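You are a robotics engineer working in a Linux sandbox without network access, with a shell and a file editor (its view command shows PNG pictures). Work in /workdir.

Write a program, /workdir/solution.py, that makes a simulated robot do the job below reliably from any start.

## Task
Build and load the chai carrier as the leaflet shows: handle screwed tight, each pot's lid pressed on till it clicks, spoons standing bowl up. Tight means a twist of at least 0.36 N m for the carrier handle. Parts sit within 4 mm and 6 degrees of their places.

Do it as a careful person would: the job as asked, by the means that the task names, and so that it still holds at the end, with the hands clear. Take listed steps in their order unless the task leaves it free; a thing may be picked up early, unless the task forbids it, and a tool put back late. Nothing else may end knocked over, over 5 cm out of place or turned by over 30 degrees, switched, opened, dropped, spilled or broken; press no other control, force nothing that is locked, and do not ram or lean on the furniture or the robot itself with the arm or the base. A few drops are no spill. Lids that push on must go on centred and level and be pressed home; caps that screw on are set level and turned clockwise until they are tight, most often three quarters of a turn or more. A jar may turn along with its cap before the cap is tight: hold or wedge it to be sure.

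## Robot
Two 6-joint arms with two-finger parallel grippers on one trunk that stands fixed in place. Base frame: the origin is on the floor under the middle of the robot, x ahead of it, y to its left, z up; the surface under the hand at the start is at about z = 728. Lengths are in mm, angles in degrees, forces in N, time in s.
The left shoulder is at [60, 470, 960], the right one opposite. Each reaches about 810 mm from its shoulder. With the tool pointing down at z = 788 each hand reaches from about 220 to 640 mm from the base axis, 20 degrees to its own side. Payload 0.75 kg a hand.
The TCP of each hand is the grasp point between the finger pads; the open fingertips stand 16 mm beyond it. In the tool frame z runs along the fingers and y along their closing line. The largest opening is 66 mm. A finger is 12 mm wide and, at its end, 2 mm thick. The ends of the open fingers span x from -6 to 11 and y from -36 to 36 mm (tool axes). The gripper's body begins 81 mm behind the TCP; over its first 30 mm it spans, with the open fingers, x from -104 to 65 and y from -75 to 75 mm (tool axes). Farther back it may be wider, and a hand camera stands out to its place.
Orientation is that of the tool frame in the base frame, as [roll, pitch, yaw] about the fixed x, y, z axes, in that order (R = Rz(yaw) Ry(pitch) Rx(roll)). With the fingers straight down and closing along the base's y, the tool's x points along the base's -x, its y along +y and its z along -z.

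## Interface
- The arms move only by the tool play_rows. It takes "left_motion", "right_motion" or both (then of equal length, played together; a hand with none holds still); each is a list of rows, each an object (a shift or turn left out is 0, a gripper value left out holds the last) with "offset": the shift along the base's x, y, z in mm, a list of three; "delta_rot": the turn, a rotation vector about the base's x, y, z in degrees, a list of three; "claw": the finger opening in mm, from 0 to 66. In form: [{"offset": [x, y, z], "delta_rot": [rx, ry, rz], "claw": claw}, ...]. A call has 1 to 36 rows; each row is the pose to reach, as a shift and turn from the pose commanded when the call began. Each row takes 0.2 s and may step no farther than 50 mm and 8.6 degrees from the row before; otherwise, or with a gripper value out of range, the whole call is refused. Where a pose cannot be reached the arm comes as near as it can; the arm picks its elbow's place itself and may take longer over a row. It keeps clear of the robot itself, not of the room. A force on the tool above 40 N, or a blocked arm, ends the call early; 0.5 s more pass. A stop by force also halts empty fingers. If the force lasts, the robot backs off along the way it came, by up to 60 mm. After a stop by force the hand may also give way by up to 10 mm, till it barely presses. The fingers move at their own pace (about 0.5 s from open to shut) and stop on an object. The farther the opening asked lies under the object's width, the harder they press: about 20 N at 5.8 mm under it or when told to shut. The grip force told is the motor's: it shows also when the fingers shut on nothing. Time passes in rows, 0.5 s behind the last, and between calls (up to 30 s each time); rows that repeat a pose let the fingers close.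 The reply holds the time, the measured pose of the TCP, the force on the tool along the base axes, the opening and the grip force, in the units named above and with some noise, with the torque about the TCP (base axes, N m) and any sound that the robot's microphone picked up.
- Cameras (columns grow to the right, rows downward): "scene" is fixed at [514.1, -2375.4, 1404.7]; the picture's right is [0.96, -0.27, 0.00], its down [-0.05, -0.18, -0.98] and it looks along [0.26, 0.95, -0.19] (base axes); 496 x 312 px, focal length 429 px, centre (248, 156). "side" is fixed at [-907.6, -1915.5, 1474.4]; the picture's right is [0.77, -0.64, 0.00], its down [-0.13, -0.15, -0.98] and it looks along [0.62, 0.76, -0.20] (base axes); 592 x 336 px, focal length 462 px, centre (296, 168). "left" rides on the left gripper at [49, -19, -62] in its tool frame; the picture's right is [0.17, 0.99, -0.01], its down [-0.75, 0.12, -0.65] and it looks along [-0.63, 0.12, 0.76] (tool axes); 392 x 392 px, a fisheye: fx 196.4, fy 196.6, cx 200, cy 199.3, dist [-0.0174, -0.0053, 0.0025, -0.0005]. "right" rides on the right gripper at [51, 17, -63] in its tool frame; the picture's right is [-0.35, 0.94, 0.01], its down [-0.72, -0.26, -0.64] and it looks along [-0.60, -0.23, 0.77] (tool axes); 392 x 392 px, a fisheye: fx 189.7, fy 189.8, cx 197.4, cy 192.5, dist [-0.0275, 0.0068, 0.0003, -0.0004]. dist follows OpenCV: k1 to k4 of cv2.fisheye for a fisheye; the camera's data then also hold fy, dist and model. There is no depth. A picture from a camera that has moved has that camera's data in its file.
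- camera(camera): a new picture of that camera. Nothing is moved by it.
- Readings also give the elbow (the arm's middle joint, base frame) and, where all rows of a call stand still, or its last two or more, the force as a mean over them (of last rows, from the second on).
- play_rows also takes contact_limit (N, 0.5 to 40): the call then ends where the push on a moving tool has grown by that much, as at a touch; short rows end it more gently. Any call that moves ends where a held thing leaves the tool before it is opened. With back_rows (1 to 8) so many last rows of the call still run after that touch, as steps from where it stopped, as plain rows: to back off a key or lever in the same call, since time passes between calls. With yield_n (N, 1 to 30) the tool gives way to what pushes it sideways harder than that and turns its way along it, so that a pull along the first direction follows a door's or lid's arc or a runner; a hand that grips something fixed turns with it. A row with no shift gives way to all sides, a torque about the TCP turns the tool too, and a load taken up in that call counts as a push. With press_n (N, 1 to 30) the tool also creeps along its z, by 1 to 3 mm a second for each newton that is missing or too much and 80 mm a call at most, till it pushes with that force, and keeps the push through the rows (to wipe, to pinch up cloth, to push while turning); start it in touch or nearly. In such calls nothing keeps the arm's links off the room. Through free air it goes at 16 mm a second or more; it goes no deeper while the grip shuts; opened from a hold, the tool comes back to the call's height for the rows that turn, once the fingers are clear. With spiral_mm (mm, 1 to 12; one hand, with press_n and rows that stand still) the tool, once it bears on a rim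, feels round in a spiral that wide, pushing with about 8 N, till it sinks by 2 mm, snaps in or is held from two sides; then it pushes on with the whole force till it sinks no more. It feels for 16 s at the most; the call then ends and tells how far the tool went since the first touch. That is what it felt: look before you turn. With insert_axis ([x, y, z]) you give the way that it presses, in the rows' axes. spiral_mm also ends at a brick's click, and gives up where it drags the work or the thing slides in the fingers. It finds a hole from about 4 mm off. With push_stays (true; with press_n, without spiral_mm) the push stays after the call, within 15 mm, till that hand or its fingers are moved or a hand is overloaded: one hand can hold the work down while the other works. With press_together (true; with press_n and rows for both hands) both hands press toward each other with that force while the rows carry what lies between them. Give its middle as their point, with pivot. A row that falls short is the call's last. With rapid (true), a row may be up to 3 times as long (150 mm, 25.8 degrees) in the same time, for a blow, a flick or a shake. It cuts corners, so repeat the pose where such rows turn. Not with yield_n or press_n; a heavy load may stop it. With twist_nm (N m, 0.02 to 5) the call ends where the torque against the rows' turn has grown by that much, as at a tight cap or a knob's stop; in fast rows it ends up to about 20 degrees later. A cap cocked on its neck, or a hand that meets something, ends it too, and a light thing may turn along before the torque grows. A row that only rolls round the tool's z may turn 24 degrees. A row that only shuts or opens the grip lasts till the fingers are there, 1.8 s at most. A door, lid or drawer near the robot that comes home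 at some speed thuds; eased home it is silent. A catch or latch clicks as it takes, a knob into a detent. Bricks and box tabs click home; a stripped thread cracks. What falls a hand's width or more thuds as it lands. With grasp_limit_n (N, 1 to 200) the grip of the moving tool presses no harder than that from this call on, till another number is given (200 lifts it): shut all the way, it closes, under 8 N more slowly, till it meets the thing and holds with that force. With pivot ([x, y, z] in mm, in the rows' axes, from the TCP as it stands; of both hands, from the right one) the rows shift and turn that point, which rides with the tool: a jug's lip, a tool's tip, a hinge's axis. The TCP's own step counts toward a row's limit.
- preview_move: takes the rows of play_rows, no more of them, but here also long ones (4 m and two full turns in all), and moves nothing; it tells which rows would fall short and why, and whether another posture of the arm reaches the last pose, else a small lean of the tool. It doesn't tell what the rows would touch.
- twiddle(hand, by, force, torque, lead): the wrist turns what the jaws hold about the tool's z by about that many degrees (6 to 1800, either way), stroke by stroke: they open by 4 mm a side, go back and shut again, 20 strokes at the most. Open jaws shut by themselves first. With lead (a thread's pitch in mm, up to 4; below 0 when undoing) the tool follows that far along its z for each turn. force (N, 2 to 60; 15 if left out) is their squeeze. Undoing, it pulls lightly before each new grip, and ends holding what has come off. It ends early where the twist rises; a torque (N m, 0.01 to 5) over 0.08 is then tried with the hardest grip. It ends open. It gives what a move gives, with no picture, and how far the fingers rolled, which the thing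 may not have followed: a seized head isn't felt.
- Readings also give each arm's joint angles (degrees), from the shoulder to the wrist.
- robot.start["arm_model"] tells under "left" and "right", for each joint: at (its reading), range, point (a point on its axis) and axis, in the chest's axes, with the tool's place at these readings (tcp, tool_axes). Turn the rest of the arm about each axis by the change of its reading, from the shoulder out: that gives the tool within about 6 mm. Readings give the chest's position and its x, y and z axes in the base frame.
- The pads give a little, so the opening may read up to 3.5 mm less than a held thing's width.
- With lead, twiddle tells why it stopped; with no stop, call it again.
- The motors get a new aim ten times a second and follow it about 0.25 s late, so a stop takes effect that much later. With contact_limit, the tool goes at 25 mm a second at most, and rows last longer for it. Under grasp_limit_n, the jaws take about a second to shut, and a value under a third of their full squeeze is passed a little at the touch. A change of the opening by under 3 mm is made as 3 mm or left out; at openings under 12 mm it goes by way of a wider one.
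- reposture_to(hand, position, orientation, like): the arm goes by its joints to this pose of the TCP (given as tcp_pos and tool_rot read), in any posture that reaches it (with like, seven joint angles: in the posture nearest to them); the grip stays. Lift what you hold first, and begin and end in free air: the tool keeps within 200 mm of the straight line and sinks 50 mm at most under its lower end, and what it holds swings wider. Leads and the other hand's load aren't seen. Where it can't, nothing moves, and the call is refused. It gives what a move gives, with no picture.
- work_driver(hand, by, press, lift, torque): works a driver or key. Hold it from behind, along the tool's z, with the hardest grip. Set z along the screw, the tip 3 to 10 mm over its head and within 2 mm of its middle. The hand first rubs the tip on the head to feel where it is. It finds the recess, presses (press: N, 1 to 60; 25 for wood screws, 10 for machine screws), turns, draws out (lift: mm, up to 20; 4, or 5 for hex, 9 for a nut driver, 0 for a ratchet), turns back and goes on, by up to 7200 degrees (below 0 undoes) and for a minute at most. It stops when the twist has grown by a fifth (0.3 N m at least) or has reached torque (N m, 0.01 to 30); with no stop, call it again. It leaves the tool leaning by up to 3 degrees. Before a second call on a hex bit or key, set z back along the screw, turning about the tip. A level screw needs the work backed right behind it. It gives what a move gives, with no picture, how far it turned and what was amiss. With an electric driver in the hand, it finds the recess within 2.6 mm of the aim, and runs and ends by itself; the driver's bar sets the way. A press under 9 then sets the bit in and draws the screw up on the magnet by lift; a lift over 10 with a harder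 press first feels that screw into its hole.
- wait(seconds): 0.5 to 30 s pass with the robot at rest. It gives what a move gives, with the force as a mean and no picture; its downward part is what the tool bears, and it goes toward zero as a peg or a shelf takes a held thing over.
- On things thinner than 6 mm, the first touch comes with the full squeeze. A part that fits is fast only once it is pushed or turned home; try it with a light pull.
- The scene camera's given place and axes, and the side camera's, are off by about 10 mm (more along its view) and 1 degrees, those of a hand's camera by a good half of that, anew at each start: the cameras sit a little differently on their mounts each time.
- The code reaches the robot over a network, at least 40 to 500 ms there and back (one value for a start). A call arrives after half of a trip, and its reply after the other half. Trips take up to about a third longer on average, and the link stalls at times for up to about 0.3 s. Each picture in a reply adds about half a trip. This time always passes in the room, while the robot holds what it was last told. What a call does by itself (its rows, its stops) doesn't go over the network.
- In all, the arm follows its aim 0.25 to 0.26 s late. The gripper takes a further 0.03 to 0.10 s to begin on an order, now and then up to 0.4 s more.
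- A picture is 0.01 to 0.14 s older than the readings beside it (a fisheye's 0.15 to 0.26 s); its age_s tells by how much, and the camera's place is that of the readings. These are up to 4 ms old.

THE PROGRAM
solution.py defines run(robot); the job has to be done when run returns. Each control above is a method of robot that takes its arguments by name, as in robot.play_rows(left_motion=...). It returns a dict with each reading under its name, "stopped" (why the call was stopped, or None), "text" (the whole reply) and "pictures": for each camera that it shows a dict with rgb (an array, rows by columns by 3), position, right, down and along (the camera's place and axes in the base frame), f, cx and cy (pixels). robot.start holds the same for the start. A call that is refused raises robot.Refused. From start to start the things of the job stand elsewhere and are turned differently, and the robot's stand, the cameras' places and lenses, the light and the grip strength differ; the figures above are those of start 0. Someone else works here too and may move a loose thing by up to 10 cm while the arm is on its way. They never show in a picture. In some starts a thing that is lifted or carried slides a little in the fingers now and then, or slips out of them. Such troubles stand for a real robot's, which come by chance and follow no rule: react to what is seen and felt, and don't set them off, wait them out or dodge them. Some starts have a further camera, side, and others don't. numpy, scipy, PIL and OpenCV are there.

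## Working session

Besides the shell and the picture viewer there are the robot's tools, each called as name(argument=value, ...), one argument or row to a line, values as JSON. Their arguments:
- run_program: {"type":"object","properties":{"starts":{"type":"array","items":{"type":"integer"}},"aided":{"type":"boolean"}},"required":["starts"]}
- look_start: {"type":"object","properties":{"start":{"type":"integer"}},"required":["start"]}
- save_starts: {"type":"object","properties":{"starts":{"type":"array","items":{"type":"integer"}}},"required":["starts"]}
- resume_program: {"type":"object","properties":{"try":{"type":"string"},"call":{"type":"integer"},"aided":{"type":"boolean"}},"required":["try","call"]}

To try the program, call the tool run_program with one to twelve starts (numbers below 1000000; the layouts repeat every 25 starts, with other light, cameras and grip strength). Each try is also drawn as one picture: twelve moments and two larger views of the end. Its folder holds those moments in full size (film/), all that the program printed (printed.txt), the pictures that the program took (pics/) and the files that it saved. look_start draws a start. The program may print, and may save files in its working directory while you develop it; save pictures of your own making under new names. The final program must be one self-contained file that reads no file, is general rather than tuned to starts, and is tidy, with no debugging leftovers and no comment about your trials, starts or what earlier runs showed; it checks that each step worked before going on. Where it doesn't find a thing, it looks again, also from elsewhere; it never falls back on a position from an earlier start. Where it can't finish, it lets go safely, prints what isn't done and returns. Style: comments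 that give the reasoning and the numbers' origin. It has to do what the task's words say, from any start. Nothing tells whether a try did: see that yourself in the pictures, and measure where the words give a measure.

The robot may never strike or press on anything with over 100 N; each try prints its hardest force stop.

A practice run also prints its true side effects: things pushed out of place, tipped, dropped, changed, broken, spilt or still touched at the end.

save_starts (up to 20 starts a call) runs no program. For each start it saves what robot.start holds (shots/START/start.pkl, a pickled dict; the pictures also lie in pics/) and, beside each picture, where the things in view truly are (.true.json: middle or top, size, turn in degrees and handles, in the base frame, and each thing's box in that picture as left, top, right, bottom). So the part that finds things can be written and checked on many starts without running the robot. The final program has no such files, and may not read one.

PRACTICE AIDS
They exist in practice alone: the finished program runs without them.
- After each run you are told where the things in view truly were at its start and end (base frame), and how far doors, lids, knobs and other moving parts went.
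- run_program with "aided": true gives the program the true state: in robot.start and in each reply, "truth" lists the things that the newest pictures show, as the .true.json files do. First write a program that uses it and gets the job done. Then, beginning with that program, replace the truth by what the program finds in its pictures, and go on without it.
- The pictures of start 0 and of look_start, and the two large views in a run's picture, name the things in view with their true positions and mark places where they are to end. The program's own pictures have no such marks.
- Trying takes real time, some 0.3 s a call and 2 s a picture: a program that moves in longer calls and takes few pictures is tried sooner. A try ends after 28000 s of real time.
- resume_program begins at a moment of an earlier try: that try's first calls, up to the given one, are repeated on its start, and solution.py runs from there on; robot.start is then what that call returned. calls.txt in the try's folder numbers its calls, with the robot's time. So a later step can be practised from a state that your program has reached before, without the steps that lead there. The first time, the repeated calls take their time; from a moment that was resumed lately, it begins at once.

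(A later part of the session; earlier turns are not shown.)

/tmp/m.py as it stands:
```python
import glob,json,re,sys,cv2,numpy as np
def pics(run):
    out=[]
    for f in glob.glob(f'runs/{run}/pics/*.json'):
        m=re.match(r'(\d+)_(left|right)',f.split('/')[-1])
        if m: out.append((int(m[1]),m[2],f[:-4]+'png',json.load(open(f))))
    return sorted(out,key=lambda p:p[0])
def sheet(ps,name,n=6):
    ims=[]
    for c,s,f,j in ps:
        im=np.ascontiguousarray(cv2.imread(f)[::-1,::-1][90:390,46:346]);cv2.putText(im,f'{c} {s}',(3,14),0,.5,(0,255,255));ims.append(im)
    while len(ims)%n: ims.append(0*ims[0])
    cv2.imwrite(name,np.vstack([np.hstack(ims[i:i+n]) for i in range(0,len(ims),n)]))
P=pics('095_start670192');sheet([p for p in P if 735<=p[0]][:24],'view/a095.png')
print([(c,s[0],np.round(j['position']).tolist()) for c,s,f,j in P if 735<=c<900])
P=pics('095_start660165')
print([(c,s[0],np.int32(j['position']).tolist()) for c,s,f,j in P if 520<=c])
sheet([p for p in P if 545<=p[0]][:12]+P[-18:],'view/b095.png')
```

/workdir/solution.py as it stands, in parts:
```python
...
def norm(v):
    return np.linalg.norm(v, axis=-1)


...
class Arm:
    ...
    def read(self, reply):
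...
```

run_program(
  starts=[720001,730027,740053,750084,760110,770136,780162,790188,800214,810242],
  aided=false,
)

```text
start 720001: the program ran to its end; ended at 1728 s after 1022 calls; force stops 0; side effects: none; picture: runs/096_start720001/film.png
truly, at the start (base frame, mm): carrier base middle [566.0, -40.0, 758.0], turned -84.0 degrees; spacer sleeve middle [516.0, -291.0, 747.0], turned -34.0 degrees; ring plate middle [379.0, -43.0, 748.0], turned 92.0 degrees; cutting glass middle [344.0, 206.0, 773.0], turned -131.0 degrees; cutting glass middle [715.0, -369.0, 773.0], turned -26.0 degrees; cutting glass middle [532.0, 194.0, 773.0], turned 2.0 degrees; cutting glass middle [480.0, 296.0, 773.0], turned -136.0 degrees; cutting glass middle [419.0, -254.0, 773.0], turned -137.0 degrees; cutting glass middle [610.0, 317.0, 773.0], turned 9.0 degrees; white sugar pot middle [645.0, 257.0, 765.0], turned -180.0 degrees; green fennel pot middle [300.0, 313.0, 765.0], turned -36.0 degrees; stirring spoon middle [345.0, -321.0, 796.0], turned -37.0 degrees; stirring spoon middle [352.0, -362.0, 796.0], turned -47.0 degrees; carrier handle middle [347.0, -403.0, 742.0], turned 73.0 degrees; white pot lid middle [477.0, -378.0, 744.0], turned -88.0 degrees; green pot lid middle [654.0, -319.0, 744.0], turned 172.0 degrees
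truly, at the end (base frame, mm): carrier base middle [551.0, -40.0, 758.0], turned -91.0 degrees; ring plate middle [551.0, -39.0, 770.0], turned 89.0 degrees; cutting glass middle [511.0, 12.0, 778.0], turned 58.0 degrees; cutting glass middle [590.0, -90.0, 778.0], turned 92.0 degrees; cutting glass middle [591.0, 11.0, 778.0], turned -131.0 degrees; cutting glass middle [594.0, 88.0, 778.0], turned -177.0 degrees; cutting glass middle [510.0, -88.0, 778.0], turned 22.0 degrees; cutting glass middle [513.0, 90.0, 778.0], turned -13.0 degrees; white sugar pot middle [587.0, -168.0, 770.0], turned -152.0 degrees; green fennel pot middle [508.0, -167.0, 770.0], turned 14.0 degrees; stirring spoon middle [495.0, -35.0, 795.0], turned -1.0 degrees; stirring spoon middle [610.0, -39.0, 795.0], turned -103.0 degrees; carrier handle middle [551.0, -40.0, 843.0], turned -174.0 degrees; white pot lid middle [587.0, -168.0, 810.0], turned -61.0 degrees; green pot lid middle [508.0, -167.0, 810.0], turned -98.0 degrees; spoon block middle [346.0, -311.0, 748.0], turned -81.0 degrees
Trouble with the sleeve on the stud: the sleeve is not where it should be.
The carrier is built and loaded.

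start 730027: the program ran to its end; ended at 1658 s after 918 calls; force stops 0; side effects: none; picture: runs/096_start730027/film.png
truly, at the start (base frame, mm): carrier base middle [569.0, 38.0, 748.0], turned -90.0 degrees; spacer sleeve middle [633.0, -212.0, 737.0], turned -115.0 degrees; ring plate middle [369.0, 45.0, 738.0], turned -78.0 degrees; cutting glass middle [329.0, 277.0, 763.0], turned 20.0 degrees; cutting glass middle [368.0, 395.0, 763.0], turned -142.0 degrees; cutting glass middle [696.0, -194.0, 763.0], turned -90.0 degrees; cutting glass middle [250.0, 251.0, 763.0], turned -158.0 degrees; cutting glass middle [535.0, 325.0, 763.0], turned 129.0 degrees; cutting glass middle [261.0, 330.0, 763.0], turned 36.0 degrees; white sugar pot middle [431.0, 255.0, 755.0], turned 117.0 degrees; green fennel pot middle [530.0, -241.0, 755.0], turned 114.0 degrees; stirring spoon middle [412.0, -235.0, 786.0], turned -83.0 degrees; stirring spoon middle [418.0, -278.0, 786.0], turned -92.0 degrees; carrier handle middle [373.0, -218.0, 735.0], turned -57.0 degrees; white pot lid middle [545.0, -326.0, 734.0], turned 162.0 degrees; green pot lid middle [681.0, -278.0, 734.0], turned -169.0 degrees
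truly, at the end (base frame, mm): carrier base middle [558.0, 31.0, 748.0], turned -89.0 degrees; spacer sleeve middle [559.0, 32.0, 742.0], turned -137.0 degrees; ring plate middle [558.0, 32.0, 760.0], turned 92.0 degrees; cutting glass middle [597.0, 83.0, 768.0], turned 101.0 degrees; cutting glass middle [516.0, 159.0, 768.0], turned 100.0 degrees; cutting glass middle [600.0, -17.0, 768.0], turned -9.0 degrees; cutting glass middle [516.0, 81.0, 768.0], turned 43.0 degrees; cutting glass middle [519.0, -19.0, 768.0], turned -120.0 degrees; cutting glass middle [594.0, 161.0, 768.0], turned 15.0 degrees; white sugar pot middle [602.0, -95.0, 760.0], turned 158.0 degrees; green fennel pot middle [522.0, -98.0, 760.0], turned -166.0 degrees; stirring spoon middle [618.0, 34.0, 785.0], turned 112.0 degrees; stirring spoon middle [502.0, 29.0, 785.0], turned 156.0 degrees; carrier handle middle [558.0, 31.0, 833.0], turned 173.0 degrees; white pot lid middle [602.0, -95.0, 800.0], turned 171.0 degrees; green pot lid middle [522.0, -98.0, 800.0], turned 140.0 degrees
The carrier is built and loaded.

start 740053: the program ran to its end; ended at 1637 s after 960 calls; force stops 0; side effects: none; picture: runs/096_start740053/film.png
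truly, at the start (base frame, mm): carrier base middle [551.0, -39.0, 746.0], turned -95.0 degrees; spacer sleeve middle [361.0, -313.0, 734.0], turned 31.0 degrees; ring plate middle [369.0, -71.0, 735.0], turned 88.0 degrees; cutting glass middle [531.0, -358.0, 760.0], turned 163.0 degrees; cutting glass middle [348.0, 263.0, 760.0], turned 156.0 degrees; cutting glass middle [487.0, 210.0, 760.0], turned 127.0 degrees; cutting glass middle [324.0, 168.0, 760.0], turned 10.0 degrees; cutting glass middle [692.0, 259.0, 760.0], turned 107.0 degrees; cutting glass middle [568.0, 282.0, 760.0], turned 102.0 degrees; white sugar pot middle [418.0, 280.0, 752.0], turned 6.0 degrees; green fennel pot middle [422.0, -299.0, 752.0], turned 153.0 degrees; stirring spoon middle [295.0, -339.0, 784.0], turned 24.0 degrees; stirring spoon middle [311.0, -382.0, 784.0], turned -60.0 degrees; carrier handle middle [274.0, -310.0, 794.0], turned -129.0 degrees; white pot lid middle [643.0, -397.0, 731.0], turned -79.0 degrees; green pot lid middle [408.0, -413.0, 731.0], turned -75.0 degrees
truly, at the end (base frame, mm): carrier base middle [535.0, -64.0, 746.0], turned -103.0 degrees; spacer sleeve middle [535.0, -64.0, 739.0], turned -166.0 degrees; ring plate middle [535.0, -64.0, 758.0], turned -103.0 degrees; cutting glass middle [562.0, -121.0, 765.0], turned -21.0 degrees; cutting glass middle [506.0, -6.0, 765.0], turned -47.0 degrees; cutting glass middle [585.0, -24.0, 765.0], turned -28.0 degrees; cutting glass middle [485.0, -102.0, 765.0], turned -53.0 degrees; cutting glass middle [523.0, 69.0, 765.0], turned -18.0 degrees; cutting glass middle [601.0, 51.0, 765.0], turned 50.0 degrees; white sugar pot middle [546.0, -196.0, 757.0], turned 31.0 degrees; green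 fennel pot middle [466.0, -180.0, 757.0], turned -135.0 degrees; stirring spoon middle [478.0, -50.0, 783.0], turned -4.0 degrees; stirring spoon middle [590.0, -79.0, 783.0], turned -112.0 degrees; carrier handle middle [535.0, -64.0, 830.0], turned -174.0 degrees; white pot lid middle [546.0, -196.0, 797.0], turned -49.0 degrees; green pot lid middle [466.0, -180.0, 797.0], turned -78.0 degrees
The carrier is built and loaded.

start 750084: the program ran to its end; ended at 1683 s after 918 calls; force stops 0; side effects: none; picture: runs/096_start750084/film.png
truly, at the start (base frame, mm): carrier base middle [550.0, -30.0, 756.0], turned -94.0 degrees; spacer sleeve middle [406.0, -405.0, 744.0], turned -26.0 degrees; ring plate middle [360.0, 3.0, 745.0], turned 98.0 degrees; cutting glass middle [688.0, -280.0, 770.0], turned -16.0 degrees; cutting glass middle [341.0, 313.0, 770.0], turned 90.0 degrees; cutting glass middle [420.0, 250.0, 770.0], turned -4.0 degrees; cutting glass middle [435.0, 325.0, 770.0], turned 7.0 degrees; cutting glass middle [535.0, -276.0, 770.0], turned -39.0 degrees; cutting glass middle [518.0, 289.0, 770.0], turned 143.0 degrees; white sugar pot middle [322.0, 228.0, 762.0], turned -159.0 degrees; green fennel pot middle [550.0, 219.0, 762.0], turned -176.0 degrees; stirring spoon middle [299.0, -287.0, 794.0], turned -179.0 degrees; stirring spoon middle [324.0, -320.0, 794.0], turned 131.0 degrees; carrier handle middle [315.0, -440.0, 739.0], turned -116.0 degrees; white pot lid middle [444.0, -359.0, 741.0], turned 38.0 degrees; green pot lid middle [406.0, -216.0, 741.0], turned 100.0 degrees
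truly, at the end (base frame, mm): carrier base middle [536.0, -29.0, 756.0], turned -97.0 degrees; ring plate middle [537.0, -28.0, 768.0], turned 83.0 degrees; cutting glass middle [491.0, -73.0, 775.0], turned 26.0 degrees; cutting glass middle [511.0, 104.0, 775.0], turned 13.0 degrees; cutting glass middle [581.0, 16.0, 775.0], turned 170.0 degrees; cutting glass middle [593.0, 93.0, 775.0], turned -38.0 degrees; cutting glass middle [572.0, -83.0, 775.0], turned -66.0 degrees; cutting glass middle [502.0, 26.0, 775.0], turned 8.0 degrees; white sugar pot middle [560.0, -159.0, 767.0], turned -36.0 degrees; green fennel pot middle [481.0, -151.0, 767.0], turned -165.0 degrees; stirring spoon middle [479.0, -22.0, 793.0], turned -163.0 degrees; stirring spoon middle [595.0, -34.0, 793.0], turned 70.0 degrees; carrier handle middle [536.0, -29.0, 840.0], turned -164.0 degrees; white pot lid middle [560.0, -159.0, 807.0], turned 60.0 degrees; green pot lid middle [481.0, -151.0, 807.0], turned 80.0 degrees; spoon block middle [300.0, -276.0, 745.0], turned -93.0 degrees
The carrier is built and loaded.

start 760110: the program ran to its end; ended at 1851 s after 1012 calls; force stops 0; side effects: none; picture: runs/096_start760110/film.png
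truly, at the start (base frame, mm): carrier base middle [538.0, 106.0, 748.0], turned -79.0 degrees; spacer sleeve middle [479.0, -291.0, 737.0], turned -127.0 degrees; ring plate middle [350.0, 88.0, 737.0], turned -77.0 degrees; cutting glass middle [305.0, 299.0, 763.0], turned -41.0 degrees; cutting glass middle [585.0, -160.0, 763.0], turned 17.0 degrees; cutting glass middle [224.0, 388.0, 763.0], turned 0.0 degrees; cutting glass middle [393.0, 354.0, 763.0], turned 146.0 degrees; cutting glass middle [548.0, 398.0, 763.0], turned 7.0 degrees; cutting glass middle [614.0, 505.0, 763.0], turned -144.0 degrees; white sugar pot middle [418.0, 458.0, 755.0], turned -132.0 degrees; green fennel pot middle [428.0, -318.0, 755.0], turned -53.0 degrees; stirring spoon middle [398.0, -167.0, 786.0], turned -104.0 degrees; stirring spoon middle [404.0, -208.0, 786.0], turned -5.0 degrees; carrier handle middle [450.0, -223.0, 732.0], turned 136.0 degrees; white pot lid middle [684.0, -230.0, 733.0], turned 57.0 degrees; green pot lid middle [570.0, -251.0, 733.0], turned 86.0 degrees
truly, at the end (base frame, mm): carrier base middle [523.0, 108.0, 748.0], turned -75.0 degrees; spacer sleeve middle [522.0, 107.0, 742.0], turned 23.0 degrees; ring plate middle [522.0, 107.0, 760.0], turned 105.0 degrees; cutting glass middle [497.0, 48.0, 768.0], turned -104.0 degrees; cutting glass middle [575.0, 69.0, 768.0], turned 53.0 degrees; cutting glass middle [526.0, 241.0, 768.0], turned 50.0 degrees; cutting glass middle [547.0, 165.0, 768.0], turned -109.0 degrees; cutting glass middle [469.0, 143.0, 768.0], turned -177.0 degrees; cutting glass middle [449.0, 220.0, 768.0], turned 102.0 degrees; white sugar pot middle [594.0, -5.0, 760.0], turned 100.0 degrees; green fennel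 pot middle [516.0, -28.0, 760.0], turned 52.0 degrees; stirring spoon middle [580.0, 120.0, 785.0], turned -98.0 degrees; stirring spoon middle [467.0, 94.0, 785.0], turned 29.0 degrees; carrier handle middle [523.0, 108.0, 832.0], turned 102.0 degrees; white pot lid middle [594.0, -5.0, 799.0], turned 142.0 degrees; green pot lid middle [516.0, -28.0, 799.0], turned 121.0 degrees
Trouble with the plate's rest out of the way: the rest has slipped out of the fingers.
Trouble with the plate's rest out of the way: the rest has slipped out of the fingers.
The carrier is built and loaded.

start 770136: the program ran to its end; ended at 1569 s after 914 calls; force stops 0; side effects: none; picture: runs/096_start770136/film.png
truly, at the start (base frame, mm): carrier base middle [561.0, 24.0, 748.0], turned -92.0 degrees; spacer sleeve middle [465.0, -287.0, 737.0], turned 77.0 degrees; ring plate middle [384.0, 39.0, 738.0], turned 85.0 degrees; cutting glass middle [512.0, 280.0, 763.0], turned -39.0 degrees; cutting glass middle [525.0, -236.0, 763.0], turned -79.0 degrees; cutting glass middle [456.0, -198.0, 763.0], turned 89.0 degrees; cutting glass middle [498.0, 367.0, 763.0], turned -174.0 degrees; cutting glass middle [617.0, 256.0, 763.0], turned 100.0 degrees; cutting glass middle [356.0, 370.0, 763.0], turned -121.0 degrees; white sugar pot middle [690.0, 334.0, 755.0], turned -16.0 degrees; green fennel pot middle [360.0, 263.0, 755.0], turned -153.0 degrees; stirring spoon middle [350.0, -304.0, 786.0], turned -55.0 degrees; stirring spoon middle [335.0, -345.0, 786.0], turned -36.0 degrees; carrier handle middle [315.0, -246.0, 732.0], turned 138.0 degrees; white pot lid middle [546.0, -310.0, 734.0], turned 3.0 degrees; green pot lid middle [654.0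, -292.0, 734.0], turned -13.0 degrees
truly, at the end (base frame, mm): carrier base middle [552.0, 31.0, 748.0], turned -86.0 degrees; ring plate middle [552.0, 30.0, 761.0], turned 94.0 degrees; cutting glass middle [508.0, 77.0, 768.0], turned -134.0 degrees; cutting glass middle [596.0, -17.0, 768.0], turned -95.0 degrees; cutting glass middle [516.0, -22.0, 768.0], turned -38.0 degrees; cutting glass middle [581.0, 162.0, 768.0], turned 141.0 degrees; cutting glass middle [588.0, 82.0, 768.0], turned -26.0 degrees; cutting glass middle [501.0, 155.0, 768.0], turned -57.0 degrees; white sugar pot middle [603.0, -96.0, 760.0], turned -43.0 degrees; green fennel pot middle [522.0, -100.0, 760.0], turned -78.0 degrees; stirring spoon middle [495.0, 26.0, 785.0], turned -135.0 degrees; stirring spoon middle [608.0, 35.0, 785.0], turned -70.0 degrees; carrier handle middle [552.0, 31.0, 833.0], turned 177.0 degrees; white pot lid middle [603.0, -96.0, 800.0], turned 38.0 degrees; green pot lid middle [522.0, -100.0, 800.0], turned 61.0 degrees; blue tiffin tin middle [394.0, -441.0, 744.0], turned -27.0 degrees
Trouble with the white pot in its hole: the white pot is not where it should be.
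The carrier is built and loaded.

start 780162: the program ran to its end; ended at 2035 s after 987 calls; force stops 0; side effects: none; picture: runs/096_start780162/film.png
truly, at the start (base frame, mm): carrier base middle [555.0, 8.0, 758.0], turned -80.0 degrees; spacer sleeve middle [431.0, -396.0, 747.0], turned -127.0 degrees; ring plate middle [360.0, -7.0, 748.0], turned 99.0 degrees; cutting glass middle [330.0, 217.0, 773.0], turned 150.0 degrees; cutting glass middle [357.0, 328.0, 773.0], turned 14.0 degrees; cutting glass middle [434.0, 242.0, 773.0], turned -159.0 degrees; cutting glass middle [250.0, 322.0, 773.0], turned -171.0 degrees; cutting glass middle [472.0, 321.0, 773.0], turned 152.0 degrees; cutting glass middle [557.0, 275.0, 773.0], turned -164.0 degrees; white sugar pot middle [362.0, -448.0, 765.0], turned 66.0 degrees; green fennel pot middle [443.0, -285.0, 765.0], turned -156.0 degrees; stirring spoon middle [359.0, -290.0, 796.0], turned -71.0 degrees; stirring spoon middle [373.0, -332.0, 796.0], turned -87.0 degrees; carrier handle middle [545.0, -282.0, 742.0], turned 121.0 degrees; white pot lid middle [624.0, -202.0, 744.0], turned 176.0 degrees; green pot lid middle [584.0, -362.0, 744.0], turned -99.0 degrees
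truly, at the end (base frame, mm): carrier base middle [548.0, -1.0, 758.0], turned -80.0 degrees; spacer sleeve middle [549.0, -1.0, 752.0], turned 53.0 degrees; ring plate middle [547.0, 0.0, 771.0], turned 100.0 degrees; cutting glass middle [596.0, -41.0, 778.0], turned -162.0 degrees; cutting glass middle [563.0, 133.0, 778.0], turned -6.0 degrees; cutting glass middle [516.0, -57.0, 778.0], turned 121.0 degrees; cutting glass middle [486.0, 120.0, 778.0], turned 99.0 degrees; cutting glass middle [499.0, 43.0, 778.0], turned -17.0 degrees; cutting glass middle [578.0, 56.0, 778.0], turned 16.0 degrees; white sugar pot middle [608.0, -119.0, 770.0], turned 125.0 degrees; green fennel pot middle [529.0, -134.0, 770.0], turned -87.0 degrees; stirring spoon middle [490.0, -12.0, 795.0], turned -180.0 degrees; stirring spoon middle [607.0, 10.0, 795.0], turned -74.0 degrees; carrier handle middle [548.0, -1.0, 843.0], turned 45.0 degrees; white pot lid middle [608.0, -119.0, 810.0], turned -166.0 degrees; green pot lid middle [529.0, -134.0, 810.0], turned -26.0 degrees
Trouble with the carrier and the plate's rest back in their places: the rest has slipped out of the fingers.
The carrier is built and loaded.

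start 790188: the program ran to its end; ended at 1919 s after 958 calls; force stops 0; side effects: none; picture: runs/096_start790188/film.png
truly, at the start (base frame, mm): carrier base middle [613.0, -72.0, 756.0], turned -88.0 degrees; spacer sleeve middle [532.0, -438.0, 745.0], turned -170.0 degrees; ring plate middle [414.0, -65.0, 745.0], turned 93.0 degrees; cutting glass middle [464.0, -344.0, 771.0], turned -84.0 degrees; cutting glass middle [379.0, 260.0, 771.0], turned -111.0 degrees; cutting glass middle [587.0, 151.0, 771.0], turned -74.0 degrees; cutting glass middle [483.0, 257.0, 771.0], turned -91.0 degrees; cutting glass middle [758.0, 284.0, 771.0], turned 18.0 degrees; cutting glass middle [389.0, 162.0, 771.0], turned -13.0 degrees; white sugar pot middle [537.0, -308.0, 763.0], turned -169.0 degrees; green fennel pot middle [493.0, 167.0, 763.0], turned 142.0 degrees; stirring spoon middle [390.0, -358.0, 794.0], turned -109.0 degrees; stirring spoon middle [388.0, -400.0, 794.0], turned 18.0 degrees; carrier handle middle [328.0, -359.0, 742.0], turned 159.0 degrees; white pot lid middle [613.0, -431.0, 741.0], turned -111.0 degrees; green pot lid middle [698.0, -289.0, 741.0], turned -38.0 degrees
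truly, at the end (base frame, mm): carrier base middle [600.0, -61.0, 756.0], turned -86.0 degrees; spacer sleeve middle [601.0, -61.0, 750.0], turned -44.0 degrees; ring plate middle [600.0, -62.0, 768.0], turned 94.0 degrees; cutting glass middle [643.0, -108.0, 776.0], turned 121.0 degrees; cutting glass middle [557.0, -16.0, 776.0], turned 84.0 degrees; cutting glass middle [636.0, -8.0, 776.0], turned -97.0 degrees; cutting glass middle [630.0, 70.0, 776.0], turned -96.0 degrees; cutting glass middle [551.0, 64.0, 776.0], turned 23.0 degrees; cutting glass middle [564.0, -115.0, 776.0], turned -59.0 degrees; white sugar pot middle [649.0, -186.0, 768.0], turned -134.0 degrees; green fennel pot middle [569.0, -190.0, 768.0], turned -76.0 degrees; stirring spoon middle [659.0, -55.0, 793.0], turned 66.0 degrees; stirring spoon middle [543.0, -64.0, 793.0], turned 23.0 degrees; carrier handle middle [600.0, -61.0, 840.0], turned -151.0 degrees; white pot lid middle [649.0, -186.0, 807.0], turned -64.0 degrees; green pot lid middle [569.0, -190.0, 807.0], turned -93.0 degrees
Trouble with the sleeve on the stud: the sleeve is not where it should be.
The carrier is built and loaded.

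start 800214: the program ran to its end; ended at 1226 s after 678 calls; force stops 0; side effects: none; picture: runs/096_start800214/film.png
truly, at the start (base frame, mm): carrier base middle [510.0, 450.0, 761.0], turned -63.0 degrees; spacer sleeve middle [588.0, 46.0, 750.0], turned 68.0 degrees; ring plate middle [318.0, 402.0, 750.0], turned -70.0 degrees; cutting glass middle [464.0, 67.0, 775.0], turned -159.0 degrees; cutting glass middle [237.0, 699.0, 775.0], turned -129.0 degrees; cutting glass middle [566.0, 708.0, 775.0], turned 19.0 degrees; cutting glass middle [489.0, 178.0, 775.0], turned -155.0 degrees; cutting glass middle [443.0, 715.0, 775.0], turned 49.0 degrees; cutting glass middle [244.0, 619.0, 775.0], turned -8.0 degrees; white sugar pot middle [315.0, 693.0, 768.0], turned -65.0 degrees; green fennel pot middle [499.0, 790.0, 768.0], turned 108.0 degrees; stirring spoon middle [342.0, 126.0, 799.0], turned -92.0 degrees; stirring spoon middle [350.0, 82.0, 799.0], turned 164.0 degrees; carrier handle middle [339.0, -17.0, 745.0], turned -114.0 degrees; white pot lid middle [659.0, 109.0, 746.0], turned 99.0 degrees; green pot lid middle [613.0, 219.0, 746.0], turned -135.0 degrees
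truly, at the end (base frame, mm): carrier base middle [509.0, 451.0, 761.0], turned -63.0 degrees; ring plate middle [510.0, 450.0, 773.0], turned 116.0 degrees; cutting glass middle [570.0, 424.0, 780.0], turned -69.0 degrees; cutting glass middle [451.0, 476.0, 780.0], turned 54.0 degrees; cutting glass middle [419.0, 546.0, 780.0], turned -65.0 degrees; cutting glass middle [497.0, 387.0, 780.0], turned 51.0 degrees; cutting glass middle [489.0, 582.0, 780.0], turned -23.0 degrees; cutting glass middle [523.0, 514.0, 780.0], turned 19.0 degrees; white sugar pot middle [603.0, 354.0, 773.0], turned -139.0 degrees; green fennel pot middle [531.0, 316.0, 773.0], turned 42.0 degrees; stirring spoon middle [562.0, 476.0, 798.0], turned -132.0 degrees; stirring spoon middle [460.0, 425.0, 798.0], turned -147.0 degrees; carrier handle middle [509.0, 451.0, 845.0], turned -37.0 degrees; white pot lid middle [603.0, 354.0, 812.0], turned -156.0 degrees; green pot lid middle [531.0, 316.0, 812.0], turned -119.0 degrees; plate rest middle [320.0, 404.0, 741.0], turned -73.0 degrees
The carrier is built and loaded.

start 810242: the program ran to its end; ended at 1612 s after 948 calls; force stops 0; side effects: none; picture: runs/096_start810242/film.png
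truly, at the start (base frame, mm): carrier base middle [556.0, 44.0, 749.0], turned -93.0 degrees; spacer sleeve middle [368.0, -404.0, 737.0], turned 89.0 degrees; ring plate middle [372.0, 23.0, 738.0], turned -88.0 degrees; cutting glass middle [493.0, -358.0, 763.0], turned -33.0 degrees; cutting glass middle [336.0, 348.0, 763.0], turned -64.0 degrees; cutting glass middle [438.0, 237.0, 763.0], turned 177.0 degrees; cutting glass middle [461.0, 359.0, 763.0], turned -6.0 degrees; cutting glass middle [609.0, 266.0, 763.0], turned 24.0 degrees; cutting glass middle [353.0, 247.0, 763.0], turned -168.0 degrees; white sugar pot middle [599.0, 355.0, 755.0], turned -66.0 degrees; green fennel pot middle [611.0, -354.0, 755.0], turned 70.0 degrees; stirring spoon middle [363.0, -253.0, 787.0], turned -164.0 degrees; stirring spoon middle [360.0, -292.0, 787.0], turned -6.0 degrees; carrier handle middle [589.0, -228.0, 732.0], turned 31.0 degrees; white pot lid middle [456.0, -234.0, 734.0], turned 99.0 degrees; green pot lid middle [683.0, -306.0, 734.0], turned -102.0 degrees
truly, at the end (base frame, mm): carrier base middle [544.0, 46.0, 749.0], turned -91.0 degrees; ring plate middle [544.0, 46.0, 761.0], turned -91.0 degrees; cutting glass middle [582.0, -4.0, 768.0], turned -25.0 degrees; cutting glass middle [505.0, 175.0, 768.0], turned -174.0 degrees; cutting glass middle [583.0, 96.0, 768.0], turned -104.0 degrees; cutting glass middle [585.0, 174.0, 768.0], turned -47.0 degrees; cutting glass middle [502.0, -4.0, 768.0], turned 82.0 degrees; cutting glass middle [503.0, 96.0, 768.0], turned 20.0 degrees; white sugar pot middle [580.0, -84.0, 760.0], turned -88.0 degrees; green fennel pot middle [499.0, -80.0, 760.0], turned 137.0 degrees; stirring spoon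 middle [488.0, 44.0, 786.0], turned -167.0 degrees; stirring spoon middle [603.0, 45.0, 786.0], turned -80.0 degrees; carrier handle middle [544.0, 46.0, 833.0], turned -171.0 degrees; white pot lid middle [580.0, -84.0, 800.0], turned 97.0 degrees; green pot lid middle [499.0, -80.0, 800.0], turned 16.0 degrees; blue tiffin tin middle [444.0, -468.0, 744.0], turned -11.0 degrees
The carrier is built and loaded.
```

```bash
cd /workdir; cat > /tmp/j.py <<'E'
import numpy as np
R={
720001:dict(b=[551,-40,758,-91],pl=[551,-39,770],g=[[511,12,778],[590,-90,778],[591,11,778],[594,88,778],[510,-88,778],[513,90,778]],w=[587,-168,770],gr=[508,-167,770],s=[[495,-35,795],[610,-39,795]],h=843,l=[810,810],b0=[566,-40,-84]),
730027:dict(b=[558,31,748,-89],pl=[558,32,760],g=[[597,83,768],[516,159,768],[600,-17,768],[516,81,768],[519,-19,768],[594,161,768]],w=[602,-95,760],gr=[522,-98,760],s=[[618,34,785],[502,29,785]],h=833,l=[800,800],b0=[569,38,-90]),
740053:dict(b=[535,-64,746,-103],pl=[535,-64,758],g=[[562,-121,765],[506,-6,765],[585,-24,765],[485,-102,765],[523,69,765],[601,51,765]],w=[546,-196,757],gr=[466,-180,757],s=[[478,-50,783],[590,-79,783]],h=830,l=[797,797],b0=[551,-39,-95]),
750084:dict(b=[536,-29,756,-97],pl=[537,-28,768],g=[[491,-73,775],[511,104,775],[581,16,775],[593,93,775],[572,-83,775],[502,26,775]],w=[560,-159,767],gr=[481,-151,767],s=[[479,-22,793],[595,-34,793]],h=840,l=[807,807],b0=[550,-30,-94]),
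760110:dict(b=[523,108,748,-75],pl=[522,107,760],g=[[497,48,768],[575,69,768],[526,241,768],[547,165,768],[469,143,768],[449,220,768]],w=[594,-5,760],gr=[516,-28,760],s=[[580,120,785],[467,94,785]],h=832,l=[799,799],b0=[538,106,-79]),
770136:dict(b=[552,31,748,-86],pl=[552,30,761],g=[[508,77,768],[596,-17,768],[516,-22,768],[581,162,768],[588,82,768],[501,155,768]],w=[603,-96,760],gr=[522,-100,760],s=[[495,26,785],[608,35,785]],h=833,l=[800,800],b0=[561,24,-92]),
780162:dict(b=[548,-1,758,-80],pl=[547,0,771],g=[[596,-41,778],[563,133,778],[516,-57,778],[486,120,778],[499,43,778],[578,56,778]],w=[608,-119,770],gr=[529,-134,770],s=[[490,-12,795],[607,10,795]],h=843,l=[810,810],b0=[555,8,-80]),
790188:dict(b=[600,-61,756,-86],pl=[600,-62,768],g=[[643,-108,776],[557,-16,776],[636,-8,776],[630,70,776],[551,64,776],[564,-115,776]],w=[649,-186,768],gr=[569,-190,768],s=[[659,-55,793],[543,-64,793]],h=840,l=[807,807],b0=[613,-72,-88]),
800214:dict(b=[509,451,761,-63],pl=[510,450,773],g=[[570,424,780],[451,476,780],[419,546,780],[497,387,780],[489,582,780],[523,514,780]],w=[603,354,773],gr=[531,316,773],s=[[562,476,798],[460,425,798]],h=845,l=[812,812],b0=[510,450,-63]),
810242:dict(b=[544,46,749,-91],pl=[544,46,761],g=[[582,-4,768],[505,175,768],[583,96,768],[585,174,768],[502,-4,768],[503,96,768]],w=[580,-84,760],gr=[499,-80,760],s=[[488,44,786],[603,45,786]],h=833,l=[800,800],b0=[556,44,-93]),
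}
G=np.array([[x,y] for x in(50,-50,-128) for y in(40,-40)]);S=np.array([[0,58],[0,-58]])
for k,r in R.items():
    b=np.array(r['b'][:3]);a=np.radians(r['b'][3]);M=np.array([[np.cos(a),-np.sin(a)],[np.sin(a),np.cos(a)]])
    loc=lambda p:(np.array(p)[:2]-b[:2])@M
    d=lambda p,T:round(float(np.linalg.norm(np.atleast_2d(T)-loc(p),axis=1).min()),1)
    print(k,'glass',[d(p,G) for p in r['g']],'dz',{p[2]-int(b[2]) for p in r['g']},'pots',d(r['w'],[128,40]),d(r['gr'],[128,-40]),'spoons',[d(p,S) for p in r['s']],'plate',d(r['pl'],[0,0]),r['pl'][2]-b[2],'handle',r['h']-b[2],'lids',r['l'][0]-b[2],r['l'][1]-b[2],'base moved',round(float(np.linalg.norm(b[:2]-r['b0'][:2]))),r['b'][3]-r['b0'][2])
E
python3 /tmp/j.py; ls runs/096_start720001/film; cmp solution.py runs/096_start720001/solution.py && echo same
python3 - <<'E'
import glob,cv2,numpy as np
src=open('/tmp/m.py').read().split("P=pics(")[0]; exec(src)
ims=[]
for d in sorted(glob.glob('runs/096_*')):
    P=pics(d[5:])
    for c,s,f,j in (P[-1],):
        im=np.ascontiguousarray(cv2.imread(f)[::-1,::-1]);cv2.putText(im,d[-6:],(3,14),0,.5,(0,255,255));ims.append(cv2.resize(im,(392,392)))
cv2.imwrite('view/end096.png',np.vstack([np.hstack(ims[i:i+5]) for i in (0,5)]))
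E
```

```text
720001 glass [1.6, 0.7, 1.9, 1.1, 1.3, 1.3] dz {20} pots 1.9 0.8 spoons [4.5, 2.3] plate 1.0 12 handle 85 lids 52 52 base moved 15 -7
730027 glass [1.3, 0.8, 1.7, 1.3, 0.7, 2.2] dz {20} pots 2.2 1.8 spoons [2.8, 2.2] plate 1.0 12 handle 85 lids 52 52 base moved 13 1
740053 glass [1.0, 1.3, 0.4, 1.7, 2.0, 1.9] dz {19} pots 1.9 1.3 spoons [1.1, 2.5] plate 0.0 12 handle 84 lids 51 51 base moved 30 -8
750084 glass [1.1, 1.4, 0.8, 1.7, 2.4, 0.6] dz {19} pots 1.9 0.3 spoons [0.6, 2.5] plate 1.4 12 handle 84 lids 51 51 base moved 14 -3
760110 glass [1.4, 1.1, 2.7, 2.4, 3.8, 2.6] dz {20} pots 0.8 2.5 spoons [3.2, 1.0] plate 1.4 12 handle 84 lids 51 51 base moved 15 4
770136 glass [1.2, 1.1, 0.5, 2.0, 1.7, 2.3] dz {20} pots 3.0 1.1 spoons [1.3, 1.9] plate 1.0 13 handle 85 lids 52 52 base moved 11 6
780162 glass [2.3, 2.4, 1.3, 1.9, 1.9, 1.1] dz {20} pots 2.0 1.8 spoons [1.3, 2.1] plate 1.4 13 handle 85 lids 52 52 base moved 11 0
790188 glass [0.4, 2.1, 0.5, 1.1, 0.2, 1.4] dz {20} pots 0.2 1.5 spoons [2.3, 1.4] plate 1.0 12 handle 84 lids 51 51 base moved 17 2
800214 glass [2.7, 1.4, 3.9, 1.6, 2.8, 1.1] dz {19} pots 1.1 2.8 spoons [1.9, 2.7] plate 1.4 12 handle 84 lids 51 51 base moved 1 0
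810242 glass [1.3, 1.3, 2.0, 1.4, 1.3, 2.0] dz {19} pots 2.2 3.1 spoons [3.6, 1.0] plate 0.0 12 handle 84 lids 51 51 base moved 12 2
00_0s.png
01_43s.png
02_113s.png
03_186s.png
04_265s.png
05_420s.png
06_584s.png
07_886s.png
08_1035s.png
09_1214s.png
10_1497s.png
11_1728s.png
same
```

View /workdir/view/end096.png

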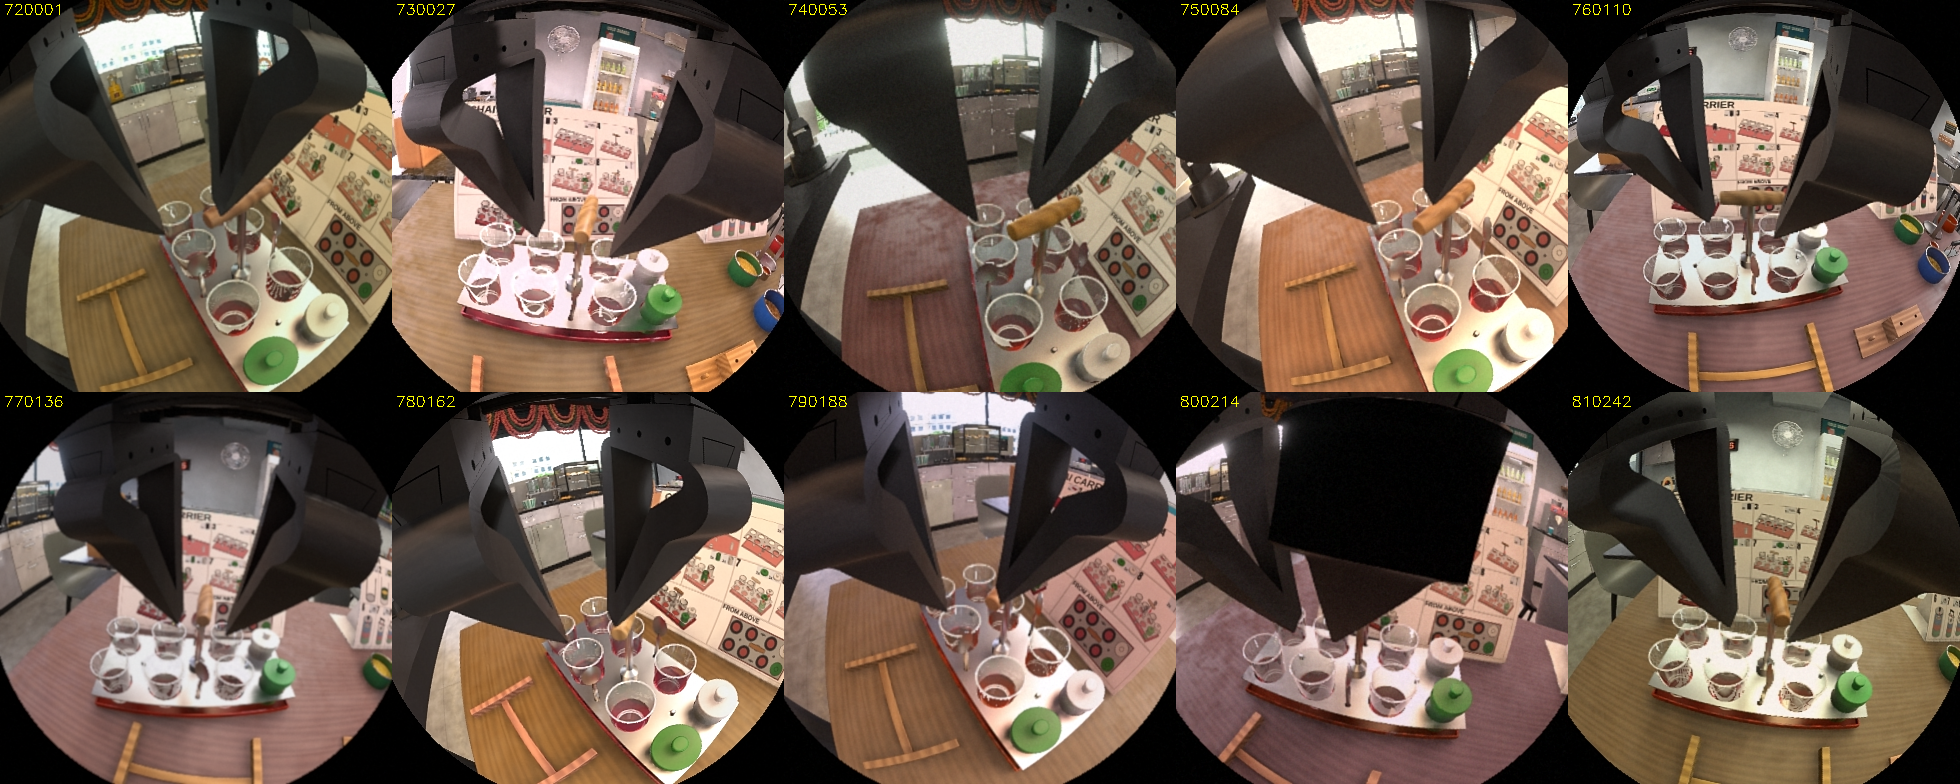

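View /workdir/runs/096_start720001/film.png

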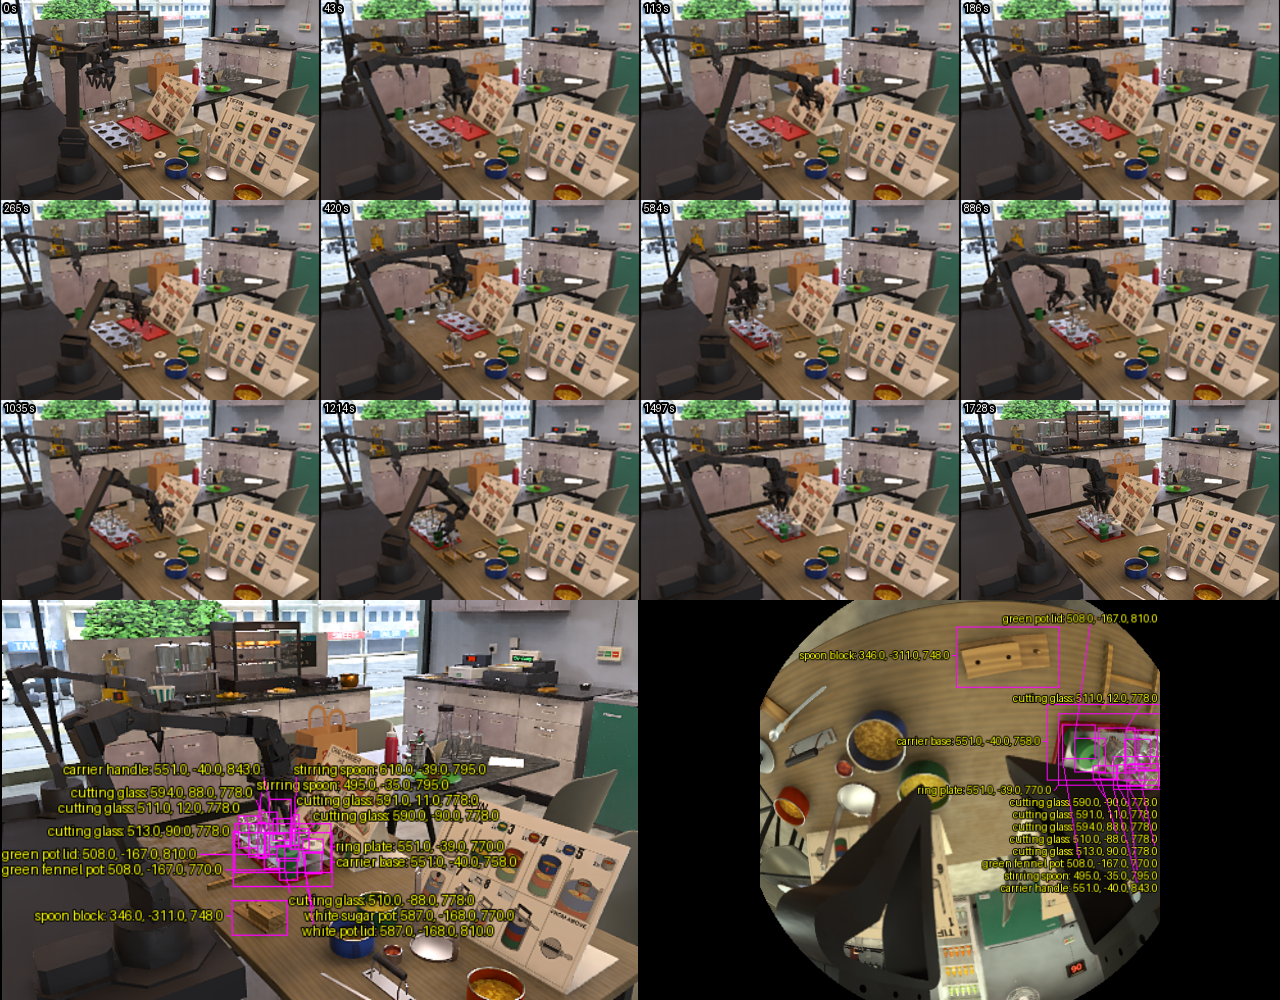

